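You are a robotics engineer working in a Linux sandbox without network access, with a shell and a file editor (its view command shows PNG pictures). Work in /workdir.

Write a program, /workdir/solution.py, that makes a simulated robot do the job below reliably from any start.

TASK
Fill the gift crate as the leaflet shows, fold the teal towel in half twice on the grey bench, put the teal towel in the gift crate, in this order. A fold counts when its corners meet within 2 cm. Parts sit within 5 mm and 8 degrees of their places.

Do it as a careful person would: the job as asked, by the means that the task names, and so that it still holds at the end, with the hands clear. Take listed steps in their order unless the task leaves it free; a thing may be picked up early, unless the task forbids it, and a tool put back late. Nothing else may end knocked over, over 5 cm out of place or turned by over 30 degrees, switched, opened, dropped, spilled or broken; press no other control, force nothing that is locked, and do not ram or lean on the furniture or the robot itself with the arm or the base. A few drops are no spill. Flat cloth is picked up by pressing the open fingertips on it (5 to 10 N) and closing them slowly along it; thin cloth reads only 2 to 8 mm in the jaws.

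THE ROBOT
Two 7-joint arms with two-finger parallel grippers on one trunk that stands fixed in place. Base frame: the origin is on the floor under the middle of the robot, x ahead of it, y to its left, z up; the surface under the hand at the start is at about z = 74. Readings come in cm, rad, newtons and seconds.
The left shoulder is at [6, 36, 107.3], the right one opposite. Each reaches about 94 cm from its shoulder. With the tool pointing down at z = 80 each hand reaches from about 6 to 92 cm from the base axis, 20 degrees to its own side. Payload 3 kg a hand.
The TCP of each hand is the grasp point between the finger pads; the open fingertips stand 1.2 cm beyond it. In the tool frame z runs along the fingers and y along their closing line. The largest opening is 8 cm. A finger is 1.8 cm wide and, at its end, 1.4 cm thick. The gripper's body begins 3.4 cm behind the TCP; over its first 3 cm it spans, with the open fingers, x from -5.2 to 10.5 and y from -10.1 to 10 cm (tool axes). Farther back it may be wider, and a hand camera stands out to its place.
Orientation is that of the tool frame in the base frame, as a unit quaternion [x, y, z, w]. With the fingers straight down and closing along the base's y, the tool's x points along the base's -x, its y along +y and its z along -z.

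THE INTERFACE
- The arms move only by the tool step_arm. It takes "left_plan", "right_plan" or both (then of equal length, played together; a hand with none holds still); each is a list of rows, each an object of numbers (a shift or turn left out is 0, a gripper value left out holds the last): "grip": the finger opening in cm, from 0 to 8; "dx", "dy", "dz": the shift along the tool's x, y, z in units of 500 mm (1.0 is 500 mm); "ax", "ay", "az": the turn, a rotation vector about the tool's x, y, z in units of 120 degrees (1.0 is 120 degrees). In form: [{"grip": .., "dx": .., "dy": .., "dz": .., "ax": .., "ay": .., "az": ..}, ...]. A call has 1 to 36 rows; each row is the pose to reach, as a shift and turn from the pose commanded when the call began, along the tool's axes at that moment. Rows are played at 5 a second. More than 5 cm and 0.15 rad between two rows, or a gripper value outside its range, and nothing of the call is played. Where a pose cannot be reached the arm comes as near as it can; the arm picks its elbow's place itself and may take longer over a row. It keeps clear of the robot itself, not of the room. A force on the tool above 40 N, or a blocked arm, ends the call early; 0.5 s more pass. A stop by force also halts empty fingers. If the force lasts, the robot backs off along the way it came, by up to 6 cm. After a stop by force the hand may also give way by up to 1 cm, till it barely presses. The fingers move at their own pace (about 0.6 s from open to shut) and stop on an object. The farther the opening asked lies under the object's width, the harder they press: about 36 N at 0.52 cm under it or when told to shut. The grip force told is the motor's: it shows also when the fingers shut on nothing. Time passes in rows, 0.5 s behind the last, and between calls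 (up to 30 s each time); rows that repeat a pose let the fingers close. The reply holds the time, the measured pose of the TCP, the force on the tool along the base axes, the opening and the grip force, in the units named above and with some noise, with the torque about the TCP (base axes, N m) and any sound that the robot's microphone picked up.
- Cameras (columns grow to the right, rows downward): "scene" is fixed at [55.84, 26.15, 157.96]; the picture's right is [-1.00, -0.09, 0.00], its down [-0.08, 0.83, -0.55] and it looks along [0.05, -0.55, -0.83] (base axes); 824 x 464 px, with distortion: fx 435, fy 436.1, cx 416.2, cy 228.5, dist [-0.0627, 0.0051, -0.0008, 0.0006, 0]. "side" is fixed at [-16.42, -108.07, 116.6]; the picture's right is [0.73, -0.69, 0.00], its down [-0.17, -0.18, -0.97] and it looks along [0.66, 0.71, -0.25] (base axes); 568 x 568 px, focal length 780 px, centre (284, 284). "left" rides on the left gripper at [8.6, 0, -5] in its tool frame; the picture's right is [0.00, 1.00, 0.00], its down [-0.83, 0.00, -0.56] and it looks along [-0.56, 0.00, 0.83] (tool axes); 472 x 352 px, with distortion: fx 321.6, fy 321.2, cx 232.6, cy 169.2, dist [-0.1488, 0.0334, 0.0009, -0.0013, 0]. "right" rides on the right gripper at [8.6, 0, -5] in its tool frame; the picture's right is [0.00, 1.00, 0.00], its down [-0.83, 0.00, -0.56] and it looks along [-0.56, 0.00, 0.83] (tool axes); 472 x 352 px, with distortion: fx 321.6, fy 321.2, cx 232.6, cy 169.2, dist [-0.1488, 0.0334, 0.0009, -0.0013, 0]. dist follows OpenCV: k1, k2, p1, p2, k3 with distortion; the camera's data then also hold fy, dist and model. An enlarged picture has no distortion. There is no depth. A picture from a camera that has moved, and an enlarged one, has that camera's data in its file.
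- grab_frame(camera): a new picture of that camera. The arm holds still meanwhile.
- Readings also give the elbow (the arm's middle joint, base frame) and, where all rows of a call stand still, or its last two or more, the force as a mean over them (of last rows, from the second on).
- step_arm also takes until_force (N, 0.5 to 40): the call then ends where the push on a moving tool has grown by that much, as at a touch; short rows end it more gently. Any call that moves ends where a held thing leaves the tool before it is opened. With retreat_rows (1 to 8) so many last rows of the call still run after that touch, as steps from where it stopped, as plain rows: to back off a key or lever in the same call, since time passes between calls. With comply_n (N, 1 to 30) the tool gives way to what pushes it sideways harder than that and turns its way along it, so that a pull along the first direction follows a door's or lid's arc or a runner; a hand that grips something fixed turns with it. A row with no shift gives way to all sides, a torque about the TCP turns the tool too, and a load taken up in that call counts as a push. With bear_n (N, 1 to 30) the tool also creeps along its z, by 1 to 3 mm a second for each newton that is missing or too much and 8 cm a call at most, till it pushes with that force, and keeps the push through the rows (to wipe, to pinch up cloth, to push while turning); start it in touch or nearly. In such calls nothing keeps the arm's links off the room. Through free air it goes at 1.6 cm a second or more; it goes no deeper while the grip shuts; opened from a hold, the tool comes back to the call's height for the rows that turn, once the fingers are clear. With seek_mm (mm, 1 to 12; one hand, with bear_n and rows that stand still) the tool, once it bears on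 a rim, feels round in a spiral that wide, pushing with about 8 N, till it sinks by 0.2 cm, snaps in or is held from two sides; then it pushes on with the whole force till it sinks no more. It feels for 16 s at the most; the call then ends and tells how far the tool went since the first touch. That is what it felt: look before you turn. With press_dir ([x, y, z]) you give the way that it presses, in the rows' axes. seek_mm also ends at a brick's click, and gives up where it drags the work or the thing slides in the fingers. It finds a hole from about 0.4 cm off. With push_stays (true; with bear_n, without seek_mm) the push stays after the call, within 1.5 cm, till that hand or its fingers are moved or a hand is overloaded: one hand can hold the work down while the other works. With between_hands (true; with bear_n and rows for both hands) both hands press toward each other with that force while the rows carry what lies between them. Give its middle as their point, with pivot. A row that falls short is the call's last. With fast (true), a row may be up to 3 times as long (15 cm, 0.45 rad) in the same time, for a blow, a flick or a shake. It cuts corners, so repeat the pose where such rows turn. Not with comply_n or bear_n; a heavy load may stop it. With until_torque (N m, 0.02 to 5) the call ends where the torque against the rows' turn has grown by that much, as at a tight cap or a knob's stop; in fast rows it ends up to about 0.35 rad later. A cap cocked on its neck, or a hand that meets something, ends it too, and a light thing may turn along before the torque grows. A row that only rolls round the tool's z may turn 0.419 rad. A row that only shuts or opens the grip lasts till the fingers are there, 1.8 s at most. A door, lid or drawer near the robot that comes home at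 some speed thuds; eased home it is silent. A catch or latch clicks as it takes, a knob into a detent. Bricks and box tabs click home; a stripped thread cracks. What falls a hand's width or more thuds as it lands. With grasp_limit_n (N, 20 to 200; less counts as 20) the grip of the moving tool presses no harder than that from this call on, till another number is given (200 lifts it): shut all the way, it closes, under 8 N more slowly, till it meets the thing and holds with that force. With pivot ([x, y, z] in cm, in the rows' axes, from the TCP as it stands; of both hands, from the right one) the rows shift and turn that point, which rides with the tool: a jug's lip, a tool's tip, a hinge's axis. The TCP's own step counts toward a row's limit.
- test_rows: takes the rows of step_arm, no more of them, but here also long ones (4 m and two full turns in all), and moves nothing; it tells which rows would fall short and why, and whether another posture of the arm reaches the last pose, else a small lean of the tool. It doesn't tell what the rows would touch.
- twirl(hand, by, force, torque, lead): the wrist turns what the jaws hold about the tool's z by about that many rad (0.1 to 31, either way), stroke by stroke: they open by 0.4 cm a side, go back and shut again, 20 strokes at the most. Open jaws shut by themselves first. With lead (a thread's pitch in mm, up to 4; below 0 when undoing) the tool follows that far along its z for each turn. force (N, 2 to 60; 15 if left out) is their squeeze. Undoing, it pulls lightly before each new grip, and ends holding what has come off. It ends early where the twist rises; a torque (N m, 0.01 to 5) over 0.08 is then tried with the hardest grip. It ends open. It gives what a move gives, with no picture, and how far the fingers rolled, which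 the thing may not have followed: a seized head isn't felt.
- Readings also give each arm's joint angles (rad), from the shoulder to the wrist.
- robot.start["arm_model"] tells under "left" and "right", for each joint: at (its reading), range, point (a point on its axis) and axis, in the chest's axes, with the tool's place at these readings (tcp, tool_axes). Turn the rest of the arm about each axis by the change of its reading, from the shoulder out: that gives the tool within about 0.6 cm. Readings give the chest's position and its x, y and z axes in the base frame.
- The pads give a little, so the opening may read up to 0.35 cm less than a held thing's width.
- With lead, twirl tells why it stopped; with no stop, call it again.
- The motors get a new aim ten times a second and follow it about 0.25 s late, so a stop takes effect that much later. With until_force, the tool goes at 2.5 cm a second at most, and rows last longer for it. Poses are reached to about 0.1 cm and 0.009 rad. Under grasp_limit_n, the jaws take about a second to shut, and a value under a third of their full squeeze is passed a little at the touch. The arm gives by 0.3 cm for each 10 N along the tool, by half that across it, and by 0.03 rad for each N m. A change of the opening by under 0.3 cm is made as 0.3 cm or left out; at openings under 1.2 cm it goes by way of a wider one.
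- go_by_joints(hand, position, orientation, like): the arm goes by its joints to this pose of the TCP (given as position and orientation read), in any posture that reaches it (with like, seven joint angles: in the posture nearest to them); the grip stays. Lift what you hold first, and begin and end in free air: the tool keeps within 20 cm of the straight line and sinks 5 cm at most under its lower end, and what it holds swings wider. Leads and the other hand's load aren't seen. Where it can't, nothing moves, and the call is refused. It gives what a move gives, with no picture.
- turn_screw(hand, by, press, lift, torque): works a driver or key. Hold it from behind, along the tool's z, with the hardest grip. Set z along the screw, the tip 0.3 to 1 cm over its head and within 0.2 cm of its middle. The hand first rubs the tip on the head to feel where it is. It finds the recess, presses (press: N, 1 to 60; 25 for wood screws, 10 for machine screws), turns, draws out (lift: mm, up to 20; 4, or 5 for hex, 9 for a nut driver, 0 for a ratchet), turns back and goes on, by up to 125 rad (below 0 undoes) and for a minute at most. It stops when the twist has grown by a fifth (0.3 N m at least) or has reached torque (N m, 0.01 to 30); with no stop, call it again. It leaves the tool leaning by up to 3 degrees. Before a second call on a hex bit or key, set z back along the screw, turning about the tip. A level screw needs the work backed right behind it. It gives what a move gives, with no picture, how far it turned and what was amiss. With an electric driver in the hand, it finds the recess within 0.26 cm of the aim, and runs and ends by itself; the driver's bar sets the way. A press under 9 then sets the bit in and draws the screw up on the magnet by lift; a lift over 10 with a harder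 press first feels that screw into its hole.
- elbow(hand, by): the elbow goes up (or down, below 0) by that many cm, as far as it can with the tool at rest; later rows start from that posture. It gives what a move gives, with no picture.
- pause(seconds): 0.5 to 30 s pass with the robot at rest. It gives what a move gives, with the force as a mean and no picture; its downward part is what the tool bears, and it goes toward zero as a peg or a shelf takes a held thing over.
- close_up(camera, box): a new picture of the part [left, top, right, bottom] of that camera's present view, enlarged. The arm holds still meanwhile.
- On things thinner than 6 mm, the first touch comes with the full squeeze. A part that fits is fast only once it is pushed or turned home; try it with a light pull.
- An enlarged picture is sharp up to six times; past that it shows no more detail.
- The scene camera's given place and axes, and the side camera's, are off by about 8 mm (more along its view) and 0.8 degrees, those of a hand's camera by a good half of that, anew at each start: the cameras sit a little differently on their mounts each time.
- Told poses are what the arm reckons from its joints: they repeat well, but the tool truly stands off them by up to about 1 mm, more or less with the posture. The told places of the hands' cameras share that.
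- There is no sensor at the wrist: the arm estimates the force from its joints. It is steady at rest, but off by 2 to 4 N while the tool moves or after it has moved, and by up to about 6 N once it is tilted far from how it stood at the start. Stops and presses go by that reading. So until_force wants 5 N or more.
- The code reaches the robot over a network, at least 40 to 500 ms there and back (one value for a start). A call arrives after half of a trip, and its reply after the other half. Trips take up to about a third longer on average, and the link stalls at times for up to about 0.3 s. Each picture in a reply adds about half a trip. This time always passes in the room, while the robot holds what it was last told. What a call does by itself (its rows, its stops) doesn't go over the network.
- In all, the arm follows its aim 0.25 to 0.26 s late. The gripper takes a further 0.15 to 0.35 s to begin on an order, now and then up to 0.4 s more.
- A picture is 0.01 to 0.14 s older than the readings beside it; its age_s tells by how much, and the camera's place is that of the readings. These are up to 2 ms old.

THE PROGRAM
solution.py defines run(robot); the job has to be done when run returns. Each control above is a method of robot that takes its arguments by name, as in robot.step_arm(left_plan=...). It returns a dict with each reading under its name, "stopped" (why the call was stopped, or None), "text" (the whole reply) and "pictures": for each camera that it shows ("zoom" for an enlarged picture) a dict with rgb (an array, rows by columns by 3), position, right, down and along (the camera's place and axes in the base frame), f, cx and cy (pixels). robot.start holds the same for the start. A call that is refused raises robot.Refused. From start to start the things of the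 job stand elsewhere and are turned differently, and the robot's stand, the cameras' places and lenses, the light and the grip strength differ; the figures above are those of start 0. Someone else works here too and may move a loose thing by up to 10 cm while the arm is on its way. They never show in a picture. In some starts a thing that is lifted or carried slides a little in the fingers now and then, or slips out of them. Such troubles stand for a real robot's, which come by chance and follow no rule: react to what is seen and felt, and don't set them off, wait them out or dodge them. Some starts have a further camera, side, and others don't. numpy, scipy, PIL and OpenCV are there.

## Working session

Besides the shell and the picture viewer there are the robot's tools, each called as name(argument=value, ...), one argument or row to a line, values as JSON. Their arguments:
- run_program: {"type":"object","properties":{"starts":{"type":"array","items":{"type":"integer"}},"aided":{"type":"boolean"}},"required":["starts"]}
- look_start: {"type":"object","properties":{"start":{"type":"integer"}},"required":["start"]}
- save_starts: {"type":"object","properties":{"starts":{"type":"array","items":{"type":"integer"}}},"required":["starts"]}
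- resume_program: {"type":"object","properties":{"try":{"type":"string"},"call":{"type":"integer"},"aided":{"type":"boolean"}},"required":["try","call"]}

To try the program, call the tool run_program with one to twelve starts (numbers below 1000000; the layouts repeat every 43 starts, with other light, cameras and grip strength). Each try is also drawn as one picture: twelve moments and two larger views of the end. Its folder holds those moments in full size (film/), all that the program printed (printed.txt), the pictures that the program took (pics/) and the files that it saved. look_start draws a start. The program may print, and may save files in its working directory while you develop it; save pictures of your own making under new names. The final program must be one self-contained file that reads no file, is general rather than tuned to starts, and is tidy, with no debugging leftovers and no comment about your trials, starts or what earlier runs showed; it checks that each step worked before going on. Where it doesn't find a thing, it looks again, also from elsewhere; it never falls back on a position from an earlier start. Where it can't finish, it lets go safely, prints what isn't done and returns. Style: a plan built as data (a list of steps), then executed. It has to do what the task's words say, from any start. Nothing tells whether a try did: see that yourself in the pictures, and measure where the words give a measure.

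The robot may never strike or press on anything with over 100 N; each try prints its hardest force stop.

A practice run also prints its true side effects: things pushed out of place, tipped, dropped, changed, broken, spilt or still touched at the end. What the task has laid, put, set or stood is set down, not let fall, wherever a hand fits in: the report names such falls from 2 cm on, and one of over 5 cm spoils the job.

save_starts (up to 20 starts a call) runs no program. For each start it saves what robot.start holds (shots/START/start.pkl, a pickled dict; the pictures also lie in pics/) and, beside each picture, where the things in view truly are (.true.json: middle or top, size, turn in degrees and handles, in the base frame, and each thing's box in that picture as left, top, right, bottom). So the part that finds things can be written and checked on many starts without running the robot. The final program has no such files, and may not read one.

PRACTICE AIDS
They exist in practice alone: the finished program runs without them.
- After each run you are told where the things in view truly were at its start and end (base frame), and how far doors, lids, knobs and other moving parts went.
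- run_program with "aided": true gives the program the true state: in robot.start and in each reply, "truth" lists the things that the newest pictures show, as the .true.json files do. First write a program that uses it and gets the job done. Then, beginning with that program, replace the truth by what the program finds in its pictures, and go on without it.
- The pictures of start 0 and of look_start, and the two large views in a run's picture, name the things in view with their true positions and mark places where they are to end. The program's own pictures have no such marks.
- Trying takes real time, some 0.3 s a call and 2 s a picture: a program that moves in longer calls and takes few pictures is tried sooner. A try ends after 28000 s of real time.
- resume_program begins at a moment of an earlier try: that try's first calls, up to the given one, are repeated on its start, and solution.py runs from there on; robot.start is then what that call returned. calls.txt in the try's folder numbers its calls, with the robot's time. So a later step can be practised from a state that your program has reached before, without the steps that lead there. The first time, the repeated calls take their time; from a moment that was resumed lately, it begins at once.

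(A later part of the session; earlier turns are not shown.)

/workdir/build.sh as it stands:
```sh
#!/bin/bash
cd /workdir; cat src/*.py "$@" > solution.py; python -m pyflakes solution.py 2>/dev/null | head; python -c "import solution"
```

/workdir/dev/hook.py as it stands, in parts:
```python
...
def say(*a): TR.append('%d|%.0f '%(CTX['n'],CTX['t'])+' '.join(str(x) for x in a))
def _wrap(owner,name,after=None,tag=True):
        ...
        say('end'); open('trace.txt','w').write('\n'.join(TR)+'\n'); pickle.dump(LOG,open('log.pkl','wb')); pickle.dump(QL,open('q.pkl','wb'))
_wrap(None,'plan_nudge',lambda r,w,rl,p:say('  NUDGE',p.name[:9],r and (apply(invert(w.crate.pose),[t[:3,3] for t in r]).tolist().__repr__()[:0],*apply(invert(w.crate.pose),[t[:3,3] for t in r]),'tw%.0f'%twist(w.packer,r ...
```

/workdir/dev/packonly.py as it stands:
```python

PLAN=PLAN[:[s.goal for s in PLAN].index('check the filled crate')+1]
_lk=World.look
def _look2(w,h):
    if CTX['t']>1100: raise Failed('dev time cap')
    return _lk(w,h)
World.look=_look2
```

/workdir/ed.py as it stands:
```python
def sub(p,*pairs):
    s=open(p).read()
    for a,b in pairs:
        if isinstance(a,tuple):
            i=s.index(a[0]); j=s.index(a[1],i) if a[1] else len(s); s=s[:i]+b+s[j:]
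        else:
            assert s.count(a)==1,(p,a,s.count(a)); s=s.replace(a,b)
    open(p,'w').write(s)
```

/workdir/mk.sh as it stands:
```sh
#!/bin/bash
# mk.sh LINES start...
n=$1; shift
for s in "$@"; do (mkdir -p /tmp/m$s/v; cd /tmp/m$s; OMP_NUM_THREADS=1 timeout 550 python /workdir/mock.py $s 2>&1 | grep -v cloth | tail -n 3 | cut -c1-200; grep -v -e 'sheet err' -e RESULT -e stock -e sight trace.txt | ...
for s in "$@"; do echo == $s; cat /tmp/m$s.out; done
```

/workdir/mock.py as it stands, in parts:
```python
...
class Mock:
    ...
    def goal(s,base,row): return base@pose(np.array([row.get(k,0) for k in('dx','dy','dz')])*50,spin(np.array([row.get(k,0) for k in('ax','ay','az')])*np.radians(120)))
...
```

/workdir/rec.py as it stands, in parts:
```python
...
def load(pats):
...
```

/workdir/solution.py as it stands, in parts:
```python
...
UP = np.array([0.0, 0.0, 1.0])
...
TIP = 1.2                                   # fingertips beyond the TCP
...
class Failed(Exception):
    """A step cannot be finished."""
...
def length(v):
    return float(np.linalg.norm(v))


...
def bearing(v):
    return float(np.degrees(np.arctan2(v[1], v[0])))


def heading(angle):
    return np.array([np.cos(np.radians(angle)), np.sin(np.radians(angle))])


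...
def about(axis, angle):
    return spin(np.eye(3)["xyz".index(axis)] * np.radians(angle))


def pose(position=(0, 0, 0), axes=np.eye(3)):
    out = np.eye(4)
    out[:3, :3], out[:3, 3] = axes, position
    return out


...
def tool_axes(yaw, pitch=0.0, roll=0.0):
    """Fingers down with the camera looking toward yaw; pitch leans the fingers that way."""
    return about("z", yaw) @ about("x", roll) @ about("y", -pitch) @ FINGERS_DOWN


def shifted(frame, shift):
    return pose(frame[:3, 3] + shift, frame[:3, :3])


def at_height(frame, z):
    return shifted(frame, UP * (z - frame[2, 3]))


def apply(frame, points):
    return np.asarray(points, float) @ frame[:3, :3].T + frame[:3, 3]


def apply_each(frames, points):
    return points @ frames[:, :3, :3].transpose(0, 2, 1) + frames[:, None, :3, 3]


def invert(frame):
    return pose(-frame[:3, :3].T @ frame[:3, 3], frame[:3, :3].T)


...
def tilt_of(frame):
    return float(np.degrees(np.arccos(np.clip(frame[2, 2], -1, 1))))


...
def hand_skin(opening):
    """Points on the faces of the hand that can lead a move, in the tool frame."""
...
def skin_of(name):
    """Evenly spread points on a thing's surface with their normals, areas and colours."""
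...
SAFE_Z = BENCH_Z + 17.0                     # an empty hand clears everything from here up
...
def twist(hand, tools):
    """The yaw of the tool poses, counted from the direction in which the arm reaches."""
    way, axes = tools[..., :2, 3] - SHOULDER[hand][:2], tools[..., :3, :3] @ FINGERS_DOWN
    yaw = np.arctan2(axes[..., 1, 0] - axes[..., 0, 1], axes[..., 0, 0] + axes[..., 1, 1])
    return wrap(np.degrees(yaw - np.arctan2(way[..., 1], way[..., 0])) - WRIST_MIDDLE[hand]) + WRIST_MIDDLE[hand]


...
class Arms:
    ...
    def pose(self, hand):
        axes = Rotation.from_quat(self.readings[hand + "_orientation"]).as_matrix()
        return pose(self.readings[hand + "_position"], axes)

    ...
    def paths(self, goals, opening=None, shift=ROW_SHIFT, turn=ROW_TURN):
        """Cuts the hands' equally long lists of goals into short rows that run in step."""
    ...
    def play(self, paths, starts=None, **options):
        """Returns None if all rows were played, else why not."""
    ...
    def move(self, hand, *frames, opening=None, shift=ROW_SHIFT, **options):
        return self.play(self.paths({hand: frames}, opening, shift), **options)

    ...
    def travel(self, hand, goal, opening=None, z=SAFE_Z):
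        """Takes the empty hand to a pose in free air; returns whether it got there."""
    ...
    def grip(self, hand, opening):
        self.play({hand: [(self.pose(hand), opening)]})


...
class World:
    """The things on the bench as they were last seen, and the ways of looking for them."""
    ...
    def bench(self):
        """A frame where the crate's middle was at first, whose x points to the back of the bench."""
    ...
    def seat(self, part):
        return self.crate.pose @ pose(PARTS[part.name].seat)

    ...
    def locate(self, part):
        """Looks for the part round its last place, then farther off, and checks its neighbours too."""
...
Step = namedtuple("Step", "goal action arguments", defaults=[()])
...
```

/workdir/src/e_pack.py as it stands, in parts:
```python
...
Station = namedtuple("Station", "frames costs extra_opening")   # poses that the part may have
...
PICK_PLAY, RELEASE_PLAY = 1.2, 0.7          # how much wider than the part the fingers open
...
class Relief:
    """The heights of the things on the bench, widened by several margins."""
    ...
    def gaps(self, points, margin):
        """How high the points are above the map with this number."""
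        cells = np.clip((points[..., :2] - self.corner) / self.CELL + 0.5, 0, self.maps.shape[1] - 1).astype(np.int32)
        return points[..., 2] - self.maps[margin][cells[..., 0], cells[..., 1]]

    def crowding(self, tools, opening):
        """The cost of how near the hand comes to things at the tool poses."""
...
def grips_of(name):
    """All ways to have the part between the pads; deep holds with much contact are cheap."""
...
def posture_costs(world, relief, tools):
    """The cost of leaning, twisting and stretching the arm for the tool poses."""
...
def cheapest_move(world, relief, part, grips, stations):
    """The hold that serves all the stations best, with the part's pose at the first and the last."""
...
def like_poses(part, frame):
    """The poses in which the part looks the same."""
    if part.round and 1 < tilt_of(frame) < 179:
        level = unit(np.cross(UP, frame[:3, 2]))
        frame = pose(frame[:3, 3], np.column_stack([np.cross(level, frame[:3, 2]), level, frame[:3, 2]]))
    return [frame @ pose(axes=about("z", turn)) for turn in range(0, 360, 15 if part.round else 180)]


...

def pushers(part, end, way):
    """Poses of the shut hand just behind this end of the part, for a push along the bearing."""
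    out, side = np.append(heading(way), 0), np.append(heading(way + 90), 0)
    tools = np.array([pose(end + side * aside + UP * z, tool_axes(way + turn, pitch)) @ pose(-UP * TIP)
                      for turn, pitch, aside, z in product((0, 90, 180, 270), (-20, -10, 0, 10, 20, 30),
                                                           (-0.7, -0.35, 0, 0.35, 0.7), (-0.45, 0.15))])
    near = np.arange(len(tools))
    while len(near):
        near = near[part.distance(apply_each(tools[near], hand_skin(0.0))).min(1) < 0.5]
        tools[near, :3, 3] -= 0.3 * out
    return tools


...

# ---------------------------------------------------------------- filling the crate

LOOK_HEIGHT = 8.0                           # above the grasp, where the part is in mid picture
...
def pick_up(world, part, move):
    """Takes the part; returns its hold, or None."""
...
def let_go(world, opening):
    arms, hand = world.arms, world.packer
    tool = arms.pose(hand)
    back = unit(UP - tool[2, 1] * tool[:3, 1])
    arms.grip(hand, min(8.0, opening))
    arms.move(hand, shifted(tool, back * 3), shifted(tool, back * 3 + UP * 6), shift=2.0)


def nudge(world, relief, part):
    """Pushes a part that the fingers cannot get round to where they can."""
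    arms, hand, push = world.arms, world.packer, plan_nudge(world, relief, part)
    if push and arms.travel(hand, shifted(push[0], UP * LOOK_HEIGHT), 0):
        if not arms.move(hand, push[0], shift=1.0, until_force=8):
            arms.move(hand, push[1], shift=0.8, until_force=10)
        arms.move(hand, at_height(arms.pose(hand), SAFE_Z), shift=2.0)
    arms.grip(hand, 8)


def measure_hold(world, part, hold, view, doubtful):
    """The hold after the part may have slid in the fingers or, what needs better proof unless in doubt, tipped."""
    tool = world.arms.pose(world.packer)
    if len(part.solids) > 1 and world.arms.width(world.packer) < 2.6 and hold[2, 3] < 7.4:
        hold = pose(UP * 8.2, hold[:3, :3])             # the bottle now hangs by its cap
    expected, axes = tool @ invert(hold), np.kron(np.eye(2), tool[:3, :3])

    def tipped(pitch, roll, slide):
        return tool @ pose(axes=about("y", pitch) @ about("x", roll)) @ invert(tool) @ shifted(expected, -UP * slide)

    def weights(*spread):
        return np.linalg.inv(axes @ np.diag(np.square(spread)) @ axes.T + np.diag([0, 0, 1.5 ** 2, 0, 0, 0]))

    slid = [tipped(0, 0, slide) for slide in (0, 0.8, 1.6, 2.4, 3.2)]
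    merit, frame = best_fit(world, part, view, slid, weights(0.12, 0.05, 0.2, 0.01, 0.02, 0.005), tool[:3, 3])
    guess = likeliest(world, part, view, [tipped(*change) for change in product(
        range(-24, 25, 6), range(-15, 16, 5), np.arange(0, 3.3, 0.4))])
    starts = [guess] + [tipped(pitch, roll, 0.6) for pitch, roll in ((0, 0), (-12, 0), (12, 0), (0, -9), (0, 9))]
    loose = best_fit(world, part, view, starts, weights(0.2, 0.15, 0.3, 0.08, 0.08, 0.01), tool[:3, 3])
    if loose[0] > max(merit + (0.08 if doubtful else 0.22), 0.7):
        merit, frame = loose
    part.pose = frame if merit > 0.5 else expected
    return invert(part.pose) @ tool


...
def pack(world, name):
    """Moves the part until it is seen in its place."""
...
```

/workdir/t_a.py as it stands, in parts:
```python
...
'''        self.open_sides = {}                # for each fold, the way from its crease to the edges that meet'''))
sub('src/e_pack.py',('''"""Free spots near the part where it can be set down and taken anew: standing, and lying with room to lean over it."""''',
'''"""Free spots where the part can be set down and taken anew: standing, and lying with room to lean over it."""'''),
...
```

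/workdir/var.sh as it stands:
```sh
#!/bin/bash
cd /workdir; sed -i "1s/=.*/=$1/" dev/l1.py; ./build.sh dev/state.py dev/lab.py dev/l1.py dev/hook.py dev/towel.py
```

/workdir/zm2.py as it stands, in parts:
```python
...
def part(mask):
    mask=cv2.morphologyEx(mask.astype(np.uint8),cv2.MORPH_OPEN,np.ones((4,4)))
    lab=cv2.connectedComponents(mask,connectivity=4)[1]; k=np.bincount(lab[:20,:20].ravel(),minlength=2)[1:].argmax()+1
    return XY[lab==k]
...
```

```bash
cd /workdir && python - <<'E'
from ed import sub
s=open('src/e_pack.py').read()
a=s.index('def pushers'); b=s.index('# ---------------------------------------------------------------- filling')
new='''# ---------------------------------------------------------------- freeing a part that lies hemmed in

def has_room(world, relief, part, shift):
    """Whether the part, so shifted, is clear of other things and well on the bench."""
    halves = np.array([*part.half[:2], part.height / 2])
    core = (skin_of(part.name)[0] - UP * halves[2]) * np.maximum(1 - 0.5 / halves, 0)
    frame = pose(part.middle + shift, part.pose[:3, :3])
    return relief.gaps(apply(frame, core), 0).min() > -0.2 and apply(invert(world.bench()), frame[:3, 3])[0] > -17


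def grasp_cost(world, relief, part, shift):
    here = Station(np.array(like_poses(part, shifted(part.pose, shift))), 0.0, PICK_PLAY)
    return cheapest_move(world, relief, part, grips_of(part.name), [here]).cost


def shut_hand_costs(world, relief, tools):
    return posture_costs(world, relief, tools) + relief.crowding(tools, 0.0)


def plan_roll(world, relief, part):
    """The first and last pose of the shut hand that rolls a round part away from a wall, or None."""
    axis, top = bearing(part.pose[:3, 2]), apply(part.pose, part.solids[0].centre) + UP * part.half[0]
    soles = [(90, 0, 0.9), (270, 0, 0.9), *product((0, 180), range(-20, 31, 10), [1.45])]   # turn, pitch, half length
    for side in (-90, 90) if part.round and abs(part.pose[2, 2]) < 0.1 else ():
        out = np.append(heading(axis + side), 0)
        if has_room(world, relief, part, 2.5 * out) and grasp_cost(world, relief, part, 2.5 * out) < np.inf:
            strokes = np.array([[pose(top + out * half * way, tool_axes(axis + turn, pitch)) @ pose(-UP * TIP)
                                 for way in (-share, share + 1.8)]
                                for (turn, pitch, half), share in product(soles, np.linspace(-0.6, 0.6, 9))])
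            costs = sum(shut_hand_costs(world, relief, strokes[:, end]) for end in (0, 1))
            costs -= (strokes[:, 1, :3, 3] - strokes[:, 0, :3, 3]) @ out
            if costs.min() < np.inf:
                return tuple(strokes[costs.argmin()])
    return None


def pushers(part, end, way):
    """Poses of the shut hand just behind this end of the part, for a push along the bearing."""
    out, side = np.append(heading(way), 0), np.append(heading(way + 90), 0)
    tools = np.array([pose(end + side * aside + UP * z, tool_axes(way + turn, pitch)) @ pose(-UP * TIP)
                      for turn, pitch, aside, z in product((0, 90, 180, 270), range(-20, 31, 10),
                                                           (-0.7, -0.35, 0, 0.35, 0.7), (-0.45, 0.15))])
    near = np.arange(len(tools))
    while len(near):
        near = near[part.distance(apply_each(tools[near], hand_skin(0.0))).min(1) < 0.5]
        tools[near, :3, 3] -= 0.3 * out
    return tools


def plan_push(world, relief, part):
    """The first and last pose of the shut hand that pushes the part out from between things, or None."""
    halves, best = (*part.half[:2], part.height / 2), (np.inf, None)
    level_axes = [k for k in range(2 * part.round, 3) if abs(part.pose[2, k]) < 0.5]
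    for (slant, price), k, sense in product(((0, 0), (-6, 1), (6, 1), (-40, 4), (40, 4)), level_axes, (1, -1)):
        axis = sense * part.pose[:3, k]
        way = bearing(axis) + slant
        out, tools = np.append(heading(way), 0), pushers(part, part.middle - axis * halves[k], way)
        costs = price + shut_hand_costs(world, relief, tools)
        for distance in range(1, 32):
            tools, costs = tools[costs < best[0]], costs[costs < best[0]]
            if not len(tools) or not has_room(world, relief, part, out * distance):
                break
            ends = pose(out * (distance + 0.5)) @ tools
            costs = 0.1 + np.maximum(costs, price + shut_hand_costs(world, relief, ends))
            if distance % 3 == 0 and costs.min() < best[0]:
                total = costs.min() + grasp_cost(world, relief, part, out * distance)
                if total < best[0]:
                    best = total, (tools[costs.argmin()], ends[costs.argmin()])
    return best[1]


def nudge(world, relief, part):
    """Rolls or pushes a part that the fingers cannot get round to where they can."""
    arms, hand, roll = world.arms, world.packer, plan_roll(world, relief, part)
    stroke = roll or plan_push(world, relief, part)
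    if stroke and arms.travel(hand, shifted(stroke[0], UP * LOOK_HEIGHT), 0):
        start, end = (shifted(tool, UP * 0.4 * bool(roll)) for tool in stroke)
        if not arms.move(hand, start, shift=1.0, until_force=8):
            path = arms.paths({hand: [end]}, shift=0.5)[hand]
            options = dict(bear_n=6, press_dir=(-start[2, :3]).tolist()) if roll else dict(until_force=12)
            arms.play({hand: [(start, None)] * 6 + path + path[-1:] * 2}, **options)
        arms.move(hand, at_height(arms.pose(hand), SAFE_Z), shift=2.0)
    arms.grip(hand, 8)


'''
s=s[:a]+new+s[b:]
a=s.index('def nudge(world, relief, part):\n    """Pushes'); b=s.index('def measure_hold')
s=s[:a]+s[b:]
open('src/e_pack.py','w').write(s)
h=open('dev/hook.py').read()
i=h.index("_wrap(None,'plan_nudge'")
h=h[:i]+'''for _n in ('plan_roll','plan_push'): _wrap(None,_n,lambda r,w,rl,p,_n=_n:say('  NUDGE',_n,p.name[:9],r and (*apply(invert(w.crate.pose),[t[:3,3] for t in r]),'tw%.0f'%twist(w.packer,r[0]),'lean %.0f'%(180-tilt_of(r[0])))))
'''
open('dev/hook.py','w').write(h)
E
cat > dev/place.py <<'E'

CASES={(63.9,-24.0):('scent roller',-3,-12.4,0,6.3),(73.6,-18.8):('shampoo bottle',-6,8.6,0,6.9),(60.1,-19.5):('shampoo bottle',5,-12.8,0,7.0),(60.0,-24.7):('lotion bottle',-14.8,0,90,6.9),
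(58.1,-19.9):('lotion bottle',-3,-8.6,0,6.9),(70.1,-20.6):('scent roller',-6,-9.3,0,6.3),(55.7,-24.9):('body wash bottle',1.8,2,90,6.9),(59.3,-19.9):('scent roller',-15.5,-2,90,6.3)}
def place(world):
    k=min(CASES,key=lambda k:length(np.array(k)-world.crate.pose[:2,3])); name,x,y,yaw,z=CASES[k]; part=world.parts[name]; world.misses=[]
    relief=Relief(world,part)
    fr=[f for t in (0,180) for dz in (0,.7,1.5) for f in like_poses(part,world.crate.pose@pose((x,y,z+dz),about('z',yaw+t)@about('y',90))@pose(-UP*part.height/2))]
    fr=np.array(fr)
    for _ in range(3):
        mv=cheapest_move(world,relief,part,grips_of(name),[Station(np.array(like_poses(part,part.pose)),0.,PICK_PLAY),Station(fr,fr[:,2,3]-fr[:,2,3].min(),.7)])._replace(direct=False)
        say('PLACE',name,x,y,yaw,mv.cost)
        if mv.hold is None: return
        hold=pick_up(world,part,mv)
        if hold is None: continue
        arms,hand=world.arms,world.packer; goal=mv.goal@hold
        arms.move(hand,at_height(arms.pose(hand),SAFE_Z+2),at_height(goal,SAFE_Z+2),goal,shift=3)
        part.pose=mv.goal; let_go(world,mv.width+.7); world.locate(part); pack(world,name); return
PLAN=[PLAN[0],Step('place',place)]
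_lk=World.look
def _look2(w,h):
    if CTX['t']>420: raise Failed('dev time cap')
    return _lk(w,h)
World.look=_look2
E
./build.sh; awk 'length>120' solution.py; cat > t_nu.py <<'E'
import pickle,time,sys
from solution import *
np.set_printoptions(suppress=True,precision=2,linewidth=170)
class A: pass
def world(run,i):
    e=pickle.load(open('runs/%s/log.pkl'%run,'rb'))[i]; w=World(A()); w.packer=e['cam']
    for b in (w.crate,w.holder,*w.parts.values()): b.pose=e['poses'].get(b.name)
    return w
if __name__=='__main__':
  w=world('079_start174',22); C=invert(w.crate.pose)
  for n,x,y,yaw in (('lotion bottle',-2.5,-8.3,0),('lotion bottle',-2.5,-8.9,0),('lotion bottle',-15.1,0,90),('lotion bottle',2.1,0,90),('scent roller',-6,-9.55,0),('scent roller',-15.75,0,90),('scent roller',-6,8.9,0)):
    p=w.parts[n]; old=p.pose; p.pose=w.crate.pose@pose((x,y,.6+p.half[0]),about('z',yaw)@about('y',90))@pose(-UP*p.height/2)
    if n!='lotion bottle': lo=w.parts['lotion bottle']; lo.pose=w.seat(lo)
    rl=Relief(w,p); t=time.time(); r=plan_roll(w,rl,p)
    print(n,x,y,'%.1fs'%(time.time()-t),r and (*apply(C,[x[:3,3] for x in r]),twist(w.packer,r[0]),180-tilt_of(r[0]))); p.pose=old
E
OMP_NUM_THREADS=1 python t_nu.py
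```

```text
lotion bottle -2.5 -8.3 1.4s (array([-4.15, -8.84,  5.  ]), array([-4.15, -6.14,  5.  ]), np.float64(79.87950412040362), 1.2074182791366184e-06)
lotion bottle -2.5 -8.9 0.9s (array([-4.15, -9.03,  5.  ]), array([-4.15, -7.14,  5.  ]), np.float64(80.10782207424984), 1.2074182791366184e-06)
lotion bottle -15.1 0 1.0s (array([-15.24,  -1.65,   5.  ]), array([-13.35,  -1.65,   5.  ]), np.float64(-23.29544941972648), 0.0)
lotion bottle 2.1 0 1.4s (array([ 2.97, -1.65,  5.  ]), array([-1.38, -1.65,  5.  ]), np.float64(73.98916914109626), 0.0)
scent roller -6 -9.55 3.6s None
scent roller -15.75 0 1.3s None
scent roller -6 8.9 1.4s None
```

```bash
cd /workdir && python - <<'E'
from ed import sub
sub('src/e_pack.py',('''        if has_room(world, relief, part, 2.5 * out) and grasp_cost(world, relief, part, 2.5 * out) < np.inf:
''','''        shifts = [out * distance for distance in (1, 2, 3, 4)]
        if all(has_room(world, relief, part, shift) for shift in shifts) and any(
                grasp_cost(world, relief, part, shift) < np.inf for shift in shifts[1:]):
'''))
E
./build.sh; OMP_NUM_THREADS=1 python t_nu.py; sed -n 1,200p mock.py | head -70
```

```text
lotion bottle -2.5 -8.3 1.4s (array([-4.15, -8.84,  5.  ]), array([-4.15, -6.14,  5.  ]), np.float64(79.87950412040362), 1.2074182791366184e-06)
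lotion bottle -2.5 -8.9 0.8s (array([-4.15, -9.03,  5.  ]), array([-4.15, -7.14,  5.  ]), np.float64(80.10782207424984), 1.2074182791366184e-06)
lotion bottle -15.1 0 0.9s (array([-15.24,  -1.65,   5.  ]), array([-13.35,  -1.65,   5.  ]), np.float64(-23.29544941972648), 0.0)
lotion bottle 2.1 0 1.2s (array([ 2.97, -1.65,  5.  ]), array([-1.38, -1.65,  5.  ]), np.float64(73.98916914109626), 0.0)
scent roller -6 -9.55 1.9s (array([-6.  , -9.01,  3.7 ]), array([-6.  , -8.47,  3.7 ]), np.float64(79.68455632433805), 1.2074182791366184e-06)
scent roller -15.75 0 1.4s (array([-15.21,   0.  ,   3.7 ]), array([-14.67,   0.  ,   3.7 ]), np.float64(-25.436288768705793), 0.0)
scent roller -6 8.9 0.9s (array([-6.  ,  9.04,  3.7 ]), array([-6.  ,  7.15,  3.7 ]), np.float64(59.98625861421445), 1.2074182791366184e-06)
"""Kinematic mock: python mock.py start [drop spec]"""
import sys,time,numpy as np,cv2,pickle
import solution as S
from solution import *
from ds import true_bodies,NAMES
from tr import load
COL={'red':(170,40,40),'pink':(200,130,170),'purple':(90,50,150),'blue':(50,110,170),'green':(25,95,55),'insert':(75,105,78),'yellow':(190,175,60),'cap':(190,170,115),'wood':(180,145,100),'orange':(190,100,45),'white':(215,215,215),'black':(35,35,35),'holder':(105,105,108),'bench':(165,165,165),'hand':(45,45,45),'teal':(50,150,150)}
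class Mock:
    class Refused(Exception): pass
    def __init__(s,n,falls={}):
        st,T=load(n); s.start=st; s.B=true_bodies(T); s.falls=dict(falls); s.t=0; s.held=None; s.calls=0; s.pics=[]
        A=Arms(s); s.P={h:A.pose(h) for h in HANDS}; s.W={h:8. for h in HANDS}; s.pic0=st['pictures']['left']; s.rng=np.random.default_rng(n)
        c=np.array(T['teal towel']['centre'][:2]); s.cloth=c+np.array([[-4,11],[-7,2],[-5,-6],[-1,-9],[4,-4],[10,-8],[12,-6],[6,3]]); s.stage=0; s.nip={}; s.pin={}
    def reply(s,stopped=None,text=''):
        s.calls+=1; r=dict(stopped=stopped,text=text,time=s.t,pictures={})
        for h in HANDS: r.update({h+'_position':s.P[h][:3,3].tolist(),h+'_orientation':Rotation.from_matrix(s.P[h][:3,:3]).as_quat().tolist(),h+'_width':s.W[h],h+'_wrist_force':(unit((s.P[other(h)]-s.P[h])[:3,3])*max(0,length((s.P['left']-s.P['right'])[:3,3])-25.3)*3*(len(s.nip)==2)).tolist(),h+'_elbow':0,h+'_joint angles':[0]*7})
        return r
    def goal(s,base,row): return base@pose(np.array([row.get(k,0) for k in('dx','dy','dz')])*50,spin(np.array([row.get(k,0) for k in('ax','ay','az')])*np.radians(120)))
    def test_rows(s,**k):
        for h in HANDS:
            for row in k.get(h+'_plan',[]):
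                assert len(k[h+'_plan'])<=36,len(k[h+'_plan'])
                if spare_reach(h,s.goal(s.P[h],row))<0: return {'rows that would fall short':1,'text':''}
        return {}
    def go_by_joints(s,**k): raise s.Refused('no')
    def elbow(s,**k): raise s.Refused('no')
    def pause(s,seconds): return s.reply()
    def step_arm(s,**k):
        for h in HANDS:
            base=s.P[h]; rows=k.get(h+'_plan',[]); assert len(rows)<=36
            for row in rows:
                g=s.goal(base,row); d=invert(s.P[h])@g; s.t+=.2
                assert length(d[:3,3])<5 and length(spin_vector(d[:3,:3]))<.15,(length(d[:3,3]),length(spin_vector(d[:3,:3])))
                if spare_reach(h,g)<0: return s.reply(None,'out of reach')
                if h in s.nip and g[2,3]>83: s.before=np.mean([s.P[q][:2,3] for q in s.nip if q==h],0); s.before=s.before-(s.before-np.mean([s.P[q][:2,3] for q in s.nip],0))@np.outer(unit(g[:2,0]),unit(g[:2,0]))
                if k.get('bear_n')==7: s.cloth=apply(g@invert(s.P[h]),np.c_[s.cloth,np.full(len(s.cloth),74.)])[:,:2]
                s.P[h]=g
                if 'grip' in row:
                    w=row['grip']
                    if h in s.nip:
                        if w>1: del s.nip[h]; s.last=getattr(s,'last',{}); s.last[h]=g[:2,3]; s.let=True
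                        else: w=s.W[h]
                    elif w<.1 and g[2,3]<78.5 and cv2.pointPolygonTest(s.cloth.astype(np.float32),tuple(g[:2,3].astype(float)),True)>-3: s.nip[h]=1; s.pin[h]=g[:2,3]; w=[.5,.5,.5,.9,1.5][min(s.stage,4)]; s.last={}
                    s.low=getattr(s,'low',{})
                    if s.held and s.held[0]==h:
                        if w>s.W[h]: s.release()
                        else: w=s.W[h]
                    elif w<.1:
                        for n in PARTS:
                            b=s.B[n]; y=np.arange(-4,4,.02); m=max((b.distance(apply(g,np.c_[y*0+x,y,y*0+z]))<0).sum() for x in np.arange(-.88,.9,.22) for z in(-.5,.3,1.18))*.02
                            if m and b.distance(g[:3,3])<1.6: s.held=(h,b,invert(g)@b.pose); w=m; s.t0=s.t
                    s.W[h]=w
                pts=apply(g,hand_skin(round(s.W[h],1)))
                for b in s.B.values():
                    if b.distance(g[:3,3])<15 and not(s.held and b is s.held[1]) and b.distance(pts).min()<-.1: print('   HIT hand',b.name,round(b.distance(pts).min(),2))
                if s.held and s.held[0]==h:
                    b=s.held[1]; b.pose=g@s.held[2]
                    if s.falls.get(b.name) and s.t-s.t0>2: s.fall(b); s.W[h]=0; return s.reply('the held thing left the tool')
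                    if k.get('until_force'):
                        c=s.B['gift crate']; seat=c.pose@pose(PARTS[b.name].seat); low=apply(b.pose,skin_of(b.name)[0])[:,2].min()
                        floor=seat[2,3] if length((seat-b.pose)[:2,3])<.5 else 74.6 if c.distance(np.append(b.pose[:2,3],74.3))<0 else 74
                        if low<floor: s.P[h]=shifted(g,UP*(floor-low)); b.pose=s.P[h]@s.held[2]; return s.reply('force')
        if getattr(s,'let',0) and not s.nip:
            s.let=False; s.before=getattr(s,'before',np.zeros(2)); s.stage+=1; L=list(s.last.values()); m=np.mean(L,0); h=list(s.last)[0]; y=unit(s.P[h][:2,1]); d=y*np.sign(y@(m-s.before)); n=normal_of(d)
            deep,wide,off=[(22,29.7,0),(29.7,29.7,0),(13.8,29.7,0),(15.5,13.8,0),(15.5,13.8,0)][min(s.stage,5)-1]
            s.cloth=np.array([m+d*a+n*b for a,b in((4.5,wide/2),(4.5,-wide/2),(4.5-deep,-wide/2),(4.5-deep,wide/2))]); print('   cloth',s.stage,s.cloth.mean(0),'t %.0f'%s.t)
        s.t+=.6; return s.reply()
    def fall(s,b):
        s.held=None; x,y,z,yaw,tilt,roll=s.falls.pop(b.name); R=about('z',yaw)@about('y',tilt)@about('z',roll)
        b.pose=pose(apply(s.B['gift crate'].pose,(x,y,0)),R)@pose(-UP*b.height/2); b.pose[2,3]+=74+z-apply(b.pose,skin_of(b.name)[0])[:,2].min(); print('   FALL',b.name)
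```

```bash
cd /workdir && python - <<'E'
from ed import sub
sub('src/e_pack.py',('costs -= (strokes','costs -= 4 * (strokes'))
E
./build.sh; OMP_NUM_THREADS=1 python t_nu.py | cut -c1-110; ./build.sh dev/hook.py dev/place.py; ./mk.sh 10 0 2
```

```text
lotion bottle -2.5 -8.3 1.7s (array([-4.15, -8.73,  5.  ]), array([-4.15, -5.25,  5.  ]), np.float64(-10.24330
lotion bottle -2.5 -8.9 1.3s (array([-4.15, -9.44,  5.  ]), array([-4.15, -6.74,  5.  ]), np.float64(80.583028
lotion bottle -15.1 0 1.5s (array([-15.51,  -1.65,   5.  ]), array([-13.08,  -1.65,   5.  ]), np.float64(-23.4
lotion bottle 2.1 0 2.1s (array([ 2.97, -1.65,  5.  ]), array([-1.38, -1.65,  5.  ]), np.float64(73.9891691410
scent roller -6 -9.55 3.0s (array([-6.  , -9.28,  3.7 ]), array([-6. , -8.2,  3.7]), np.float64(80.01321653468
scent roller -15.75 0 2.0s (array([-15.62,   0.  ,   3.7 ]), array([-14.27,   0.  ,   3.7 ]), np.float64(-25.6
scent roller -6 8.9 1.3s (array([-6.  ,  9.31,  3.7 ]), array([-6.  ,  6.88,  3.7 ]), np.float64(59.7325831283
== 0
   release scent roller [ 0.03 -0.03  0.01] tilt 0.6 t 58
All steps were carried out.
calls 47 pics 16 19s
PLACE scent roller -3 -12.4 0 4.913153409573693
  LOCATED scent rol crate xy [ -3.01 -12.39   7.89] axis [ 1.   -0.    0.01] tilt 89  LOG 13
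scent rol c3.6 w1.9 [-0.7  0.  -3.3] tw-3 l53 tw-58 l36 direct dz0.0
  STOP ['bring'] force ([69.77228891527169, -25.818260753622106, 79.70015080373341], 0, [-0.0, 0.0, 0.0])
end
== 2
   release lotion bottle [ 0.15 -0.07  0.01] tilt 0.4 t 59
All steps were carried out.
calls 47 pics 16 25s
PLACE lotion bottle -3 -8.6 0 4.987791252677846
  LOCATED lotion bo crate xy [-3.01 -8.6   7.5 ] axis [ 1.   -0.    0.01] tilt 90  LOG 13
lotion bo c4.0 w3.2 [ 0.  0. -3.] tw-9 l53 tw-43 l36 direct dz0.0
  STOP ['bring'] force ([70.55567779556394, -21.80979546185212, 80.8043336896458], 0, [-0.0, 0.0, 0.0])
end
```

```bash
cd /workdir && ./build.sh dev/hook.py dev/packonly.py && sed -i "s/CTX\['t'\]>1100/CTX['t']>130/" solution.py && (mkdir -p /tmp/m0/v /tmp/m2/v; cd /tmp/m0; OMP_NUM_THREADS=1 timeout 200 python /workdir/mock.py 0 '{"lotion bottle":(-3,-8.6,.6,0,90,0)}' 2>&1 | tail -n 8 | cut -c1-160; grep -e NUDGE -e Error trace.txt | cut -c1-170 | head -4) & (cd /tmp/m2; sleep 3; OMP_NUM_THREADS=1 timeout 200 python /workdir/mock.py 2 '{"lotion bottle":(5,-12.75,.7,0,90,0)}' 2>&1 | tail -n 8 | cut -c1-160; grep -e NUDGE -e Error trace.txt | cut -c1-170 | head -4); wait; cd /workdir; ./build.sh dev/hook.py dev/place.py
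```

```text
   release gift card [0. 0. 0.] tilt 0.0 t 34
hand cre c4.4 w4.4 tcp [0.35 0.   0.  ] tw2 l0 tw7 l0 direct dz1.2 11.3s
   release hand cream jar [0.13 0.06 1.09] tilt 0.9 t 51
lotion b c1.9 w3.2 tcp [ 0.  0. -3.] tw-34 l18 tw18 l18 direct dz0.0 1.6s
   FALL lotion bottle
Trouble: dev time cap.
Not done: put the lotion bottle in its place; put the body wash bottle in its place; put the shampoo bottle in its place; put the nail brush carton in its place
calls 95 pics 28 75s
66|79   NUDGE plan_roll lotion bo (array([-4.61, -9.26,  5.  ]), array([-4.8 , -6.56,  5.  ]), 'tw87', 'lean 0')
77|102   NUDGE plan_roll lotion bo (array([-4.6 , -9.25,  5.  ]), array([-4.79, -6.56,  5.  ]), 'tw87', 'lean 0')
88|124   NUDGE plan_roll lotion bo (array([-4.59, -9.25,  4.99]), array([-4.78, -6.56,  4.99]), 'tw87', 'lean 0')
```

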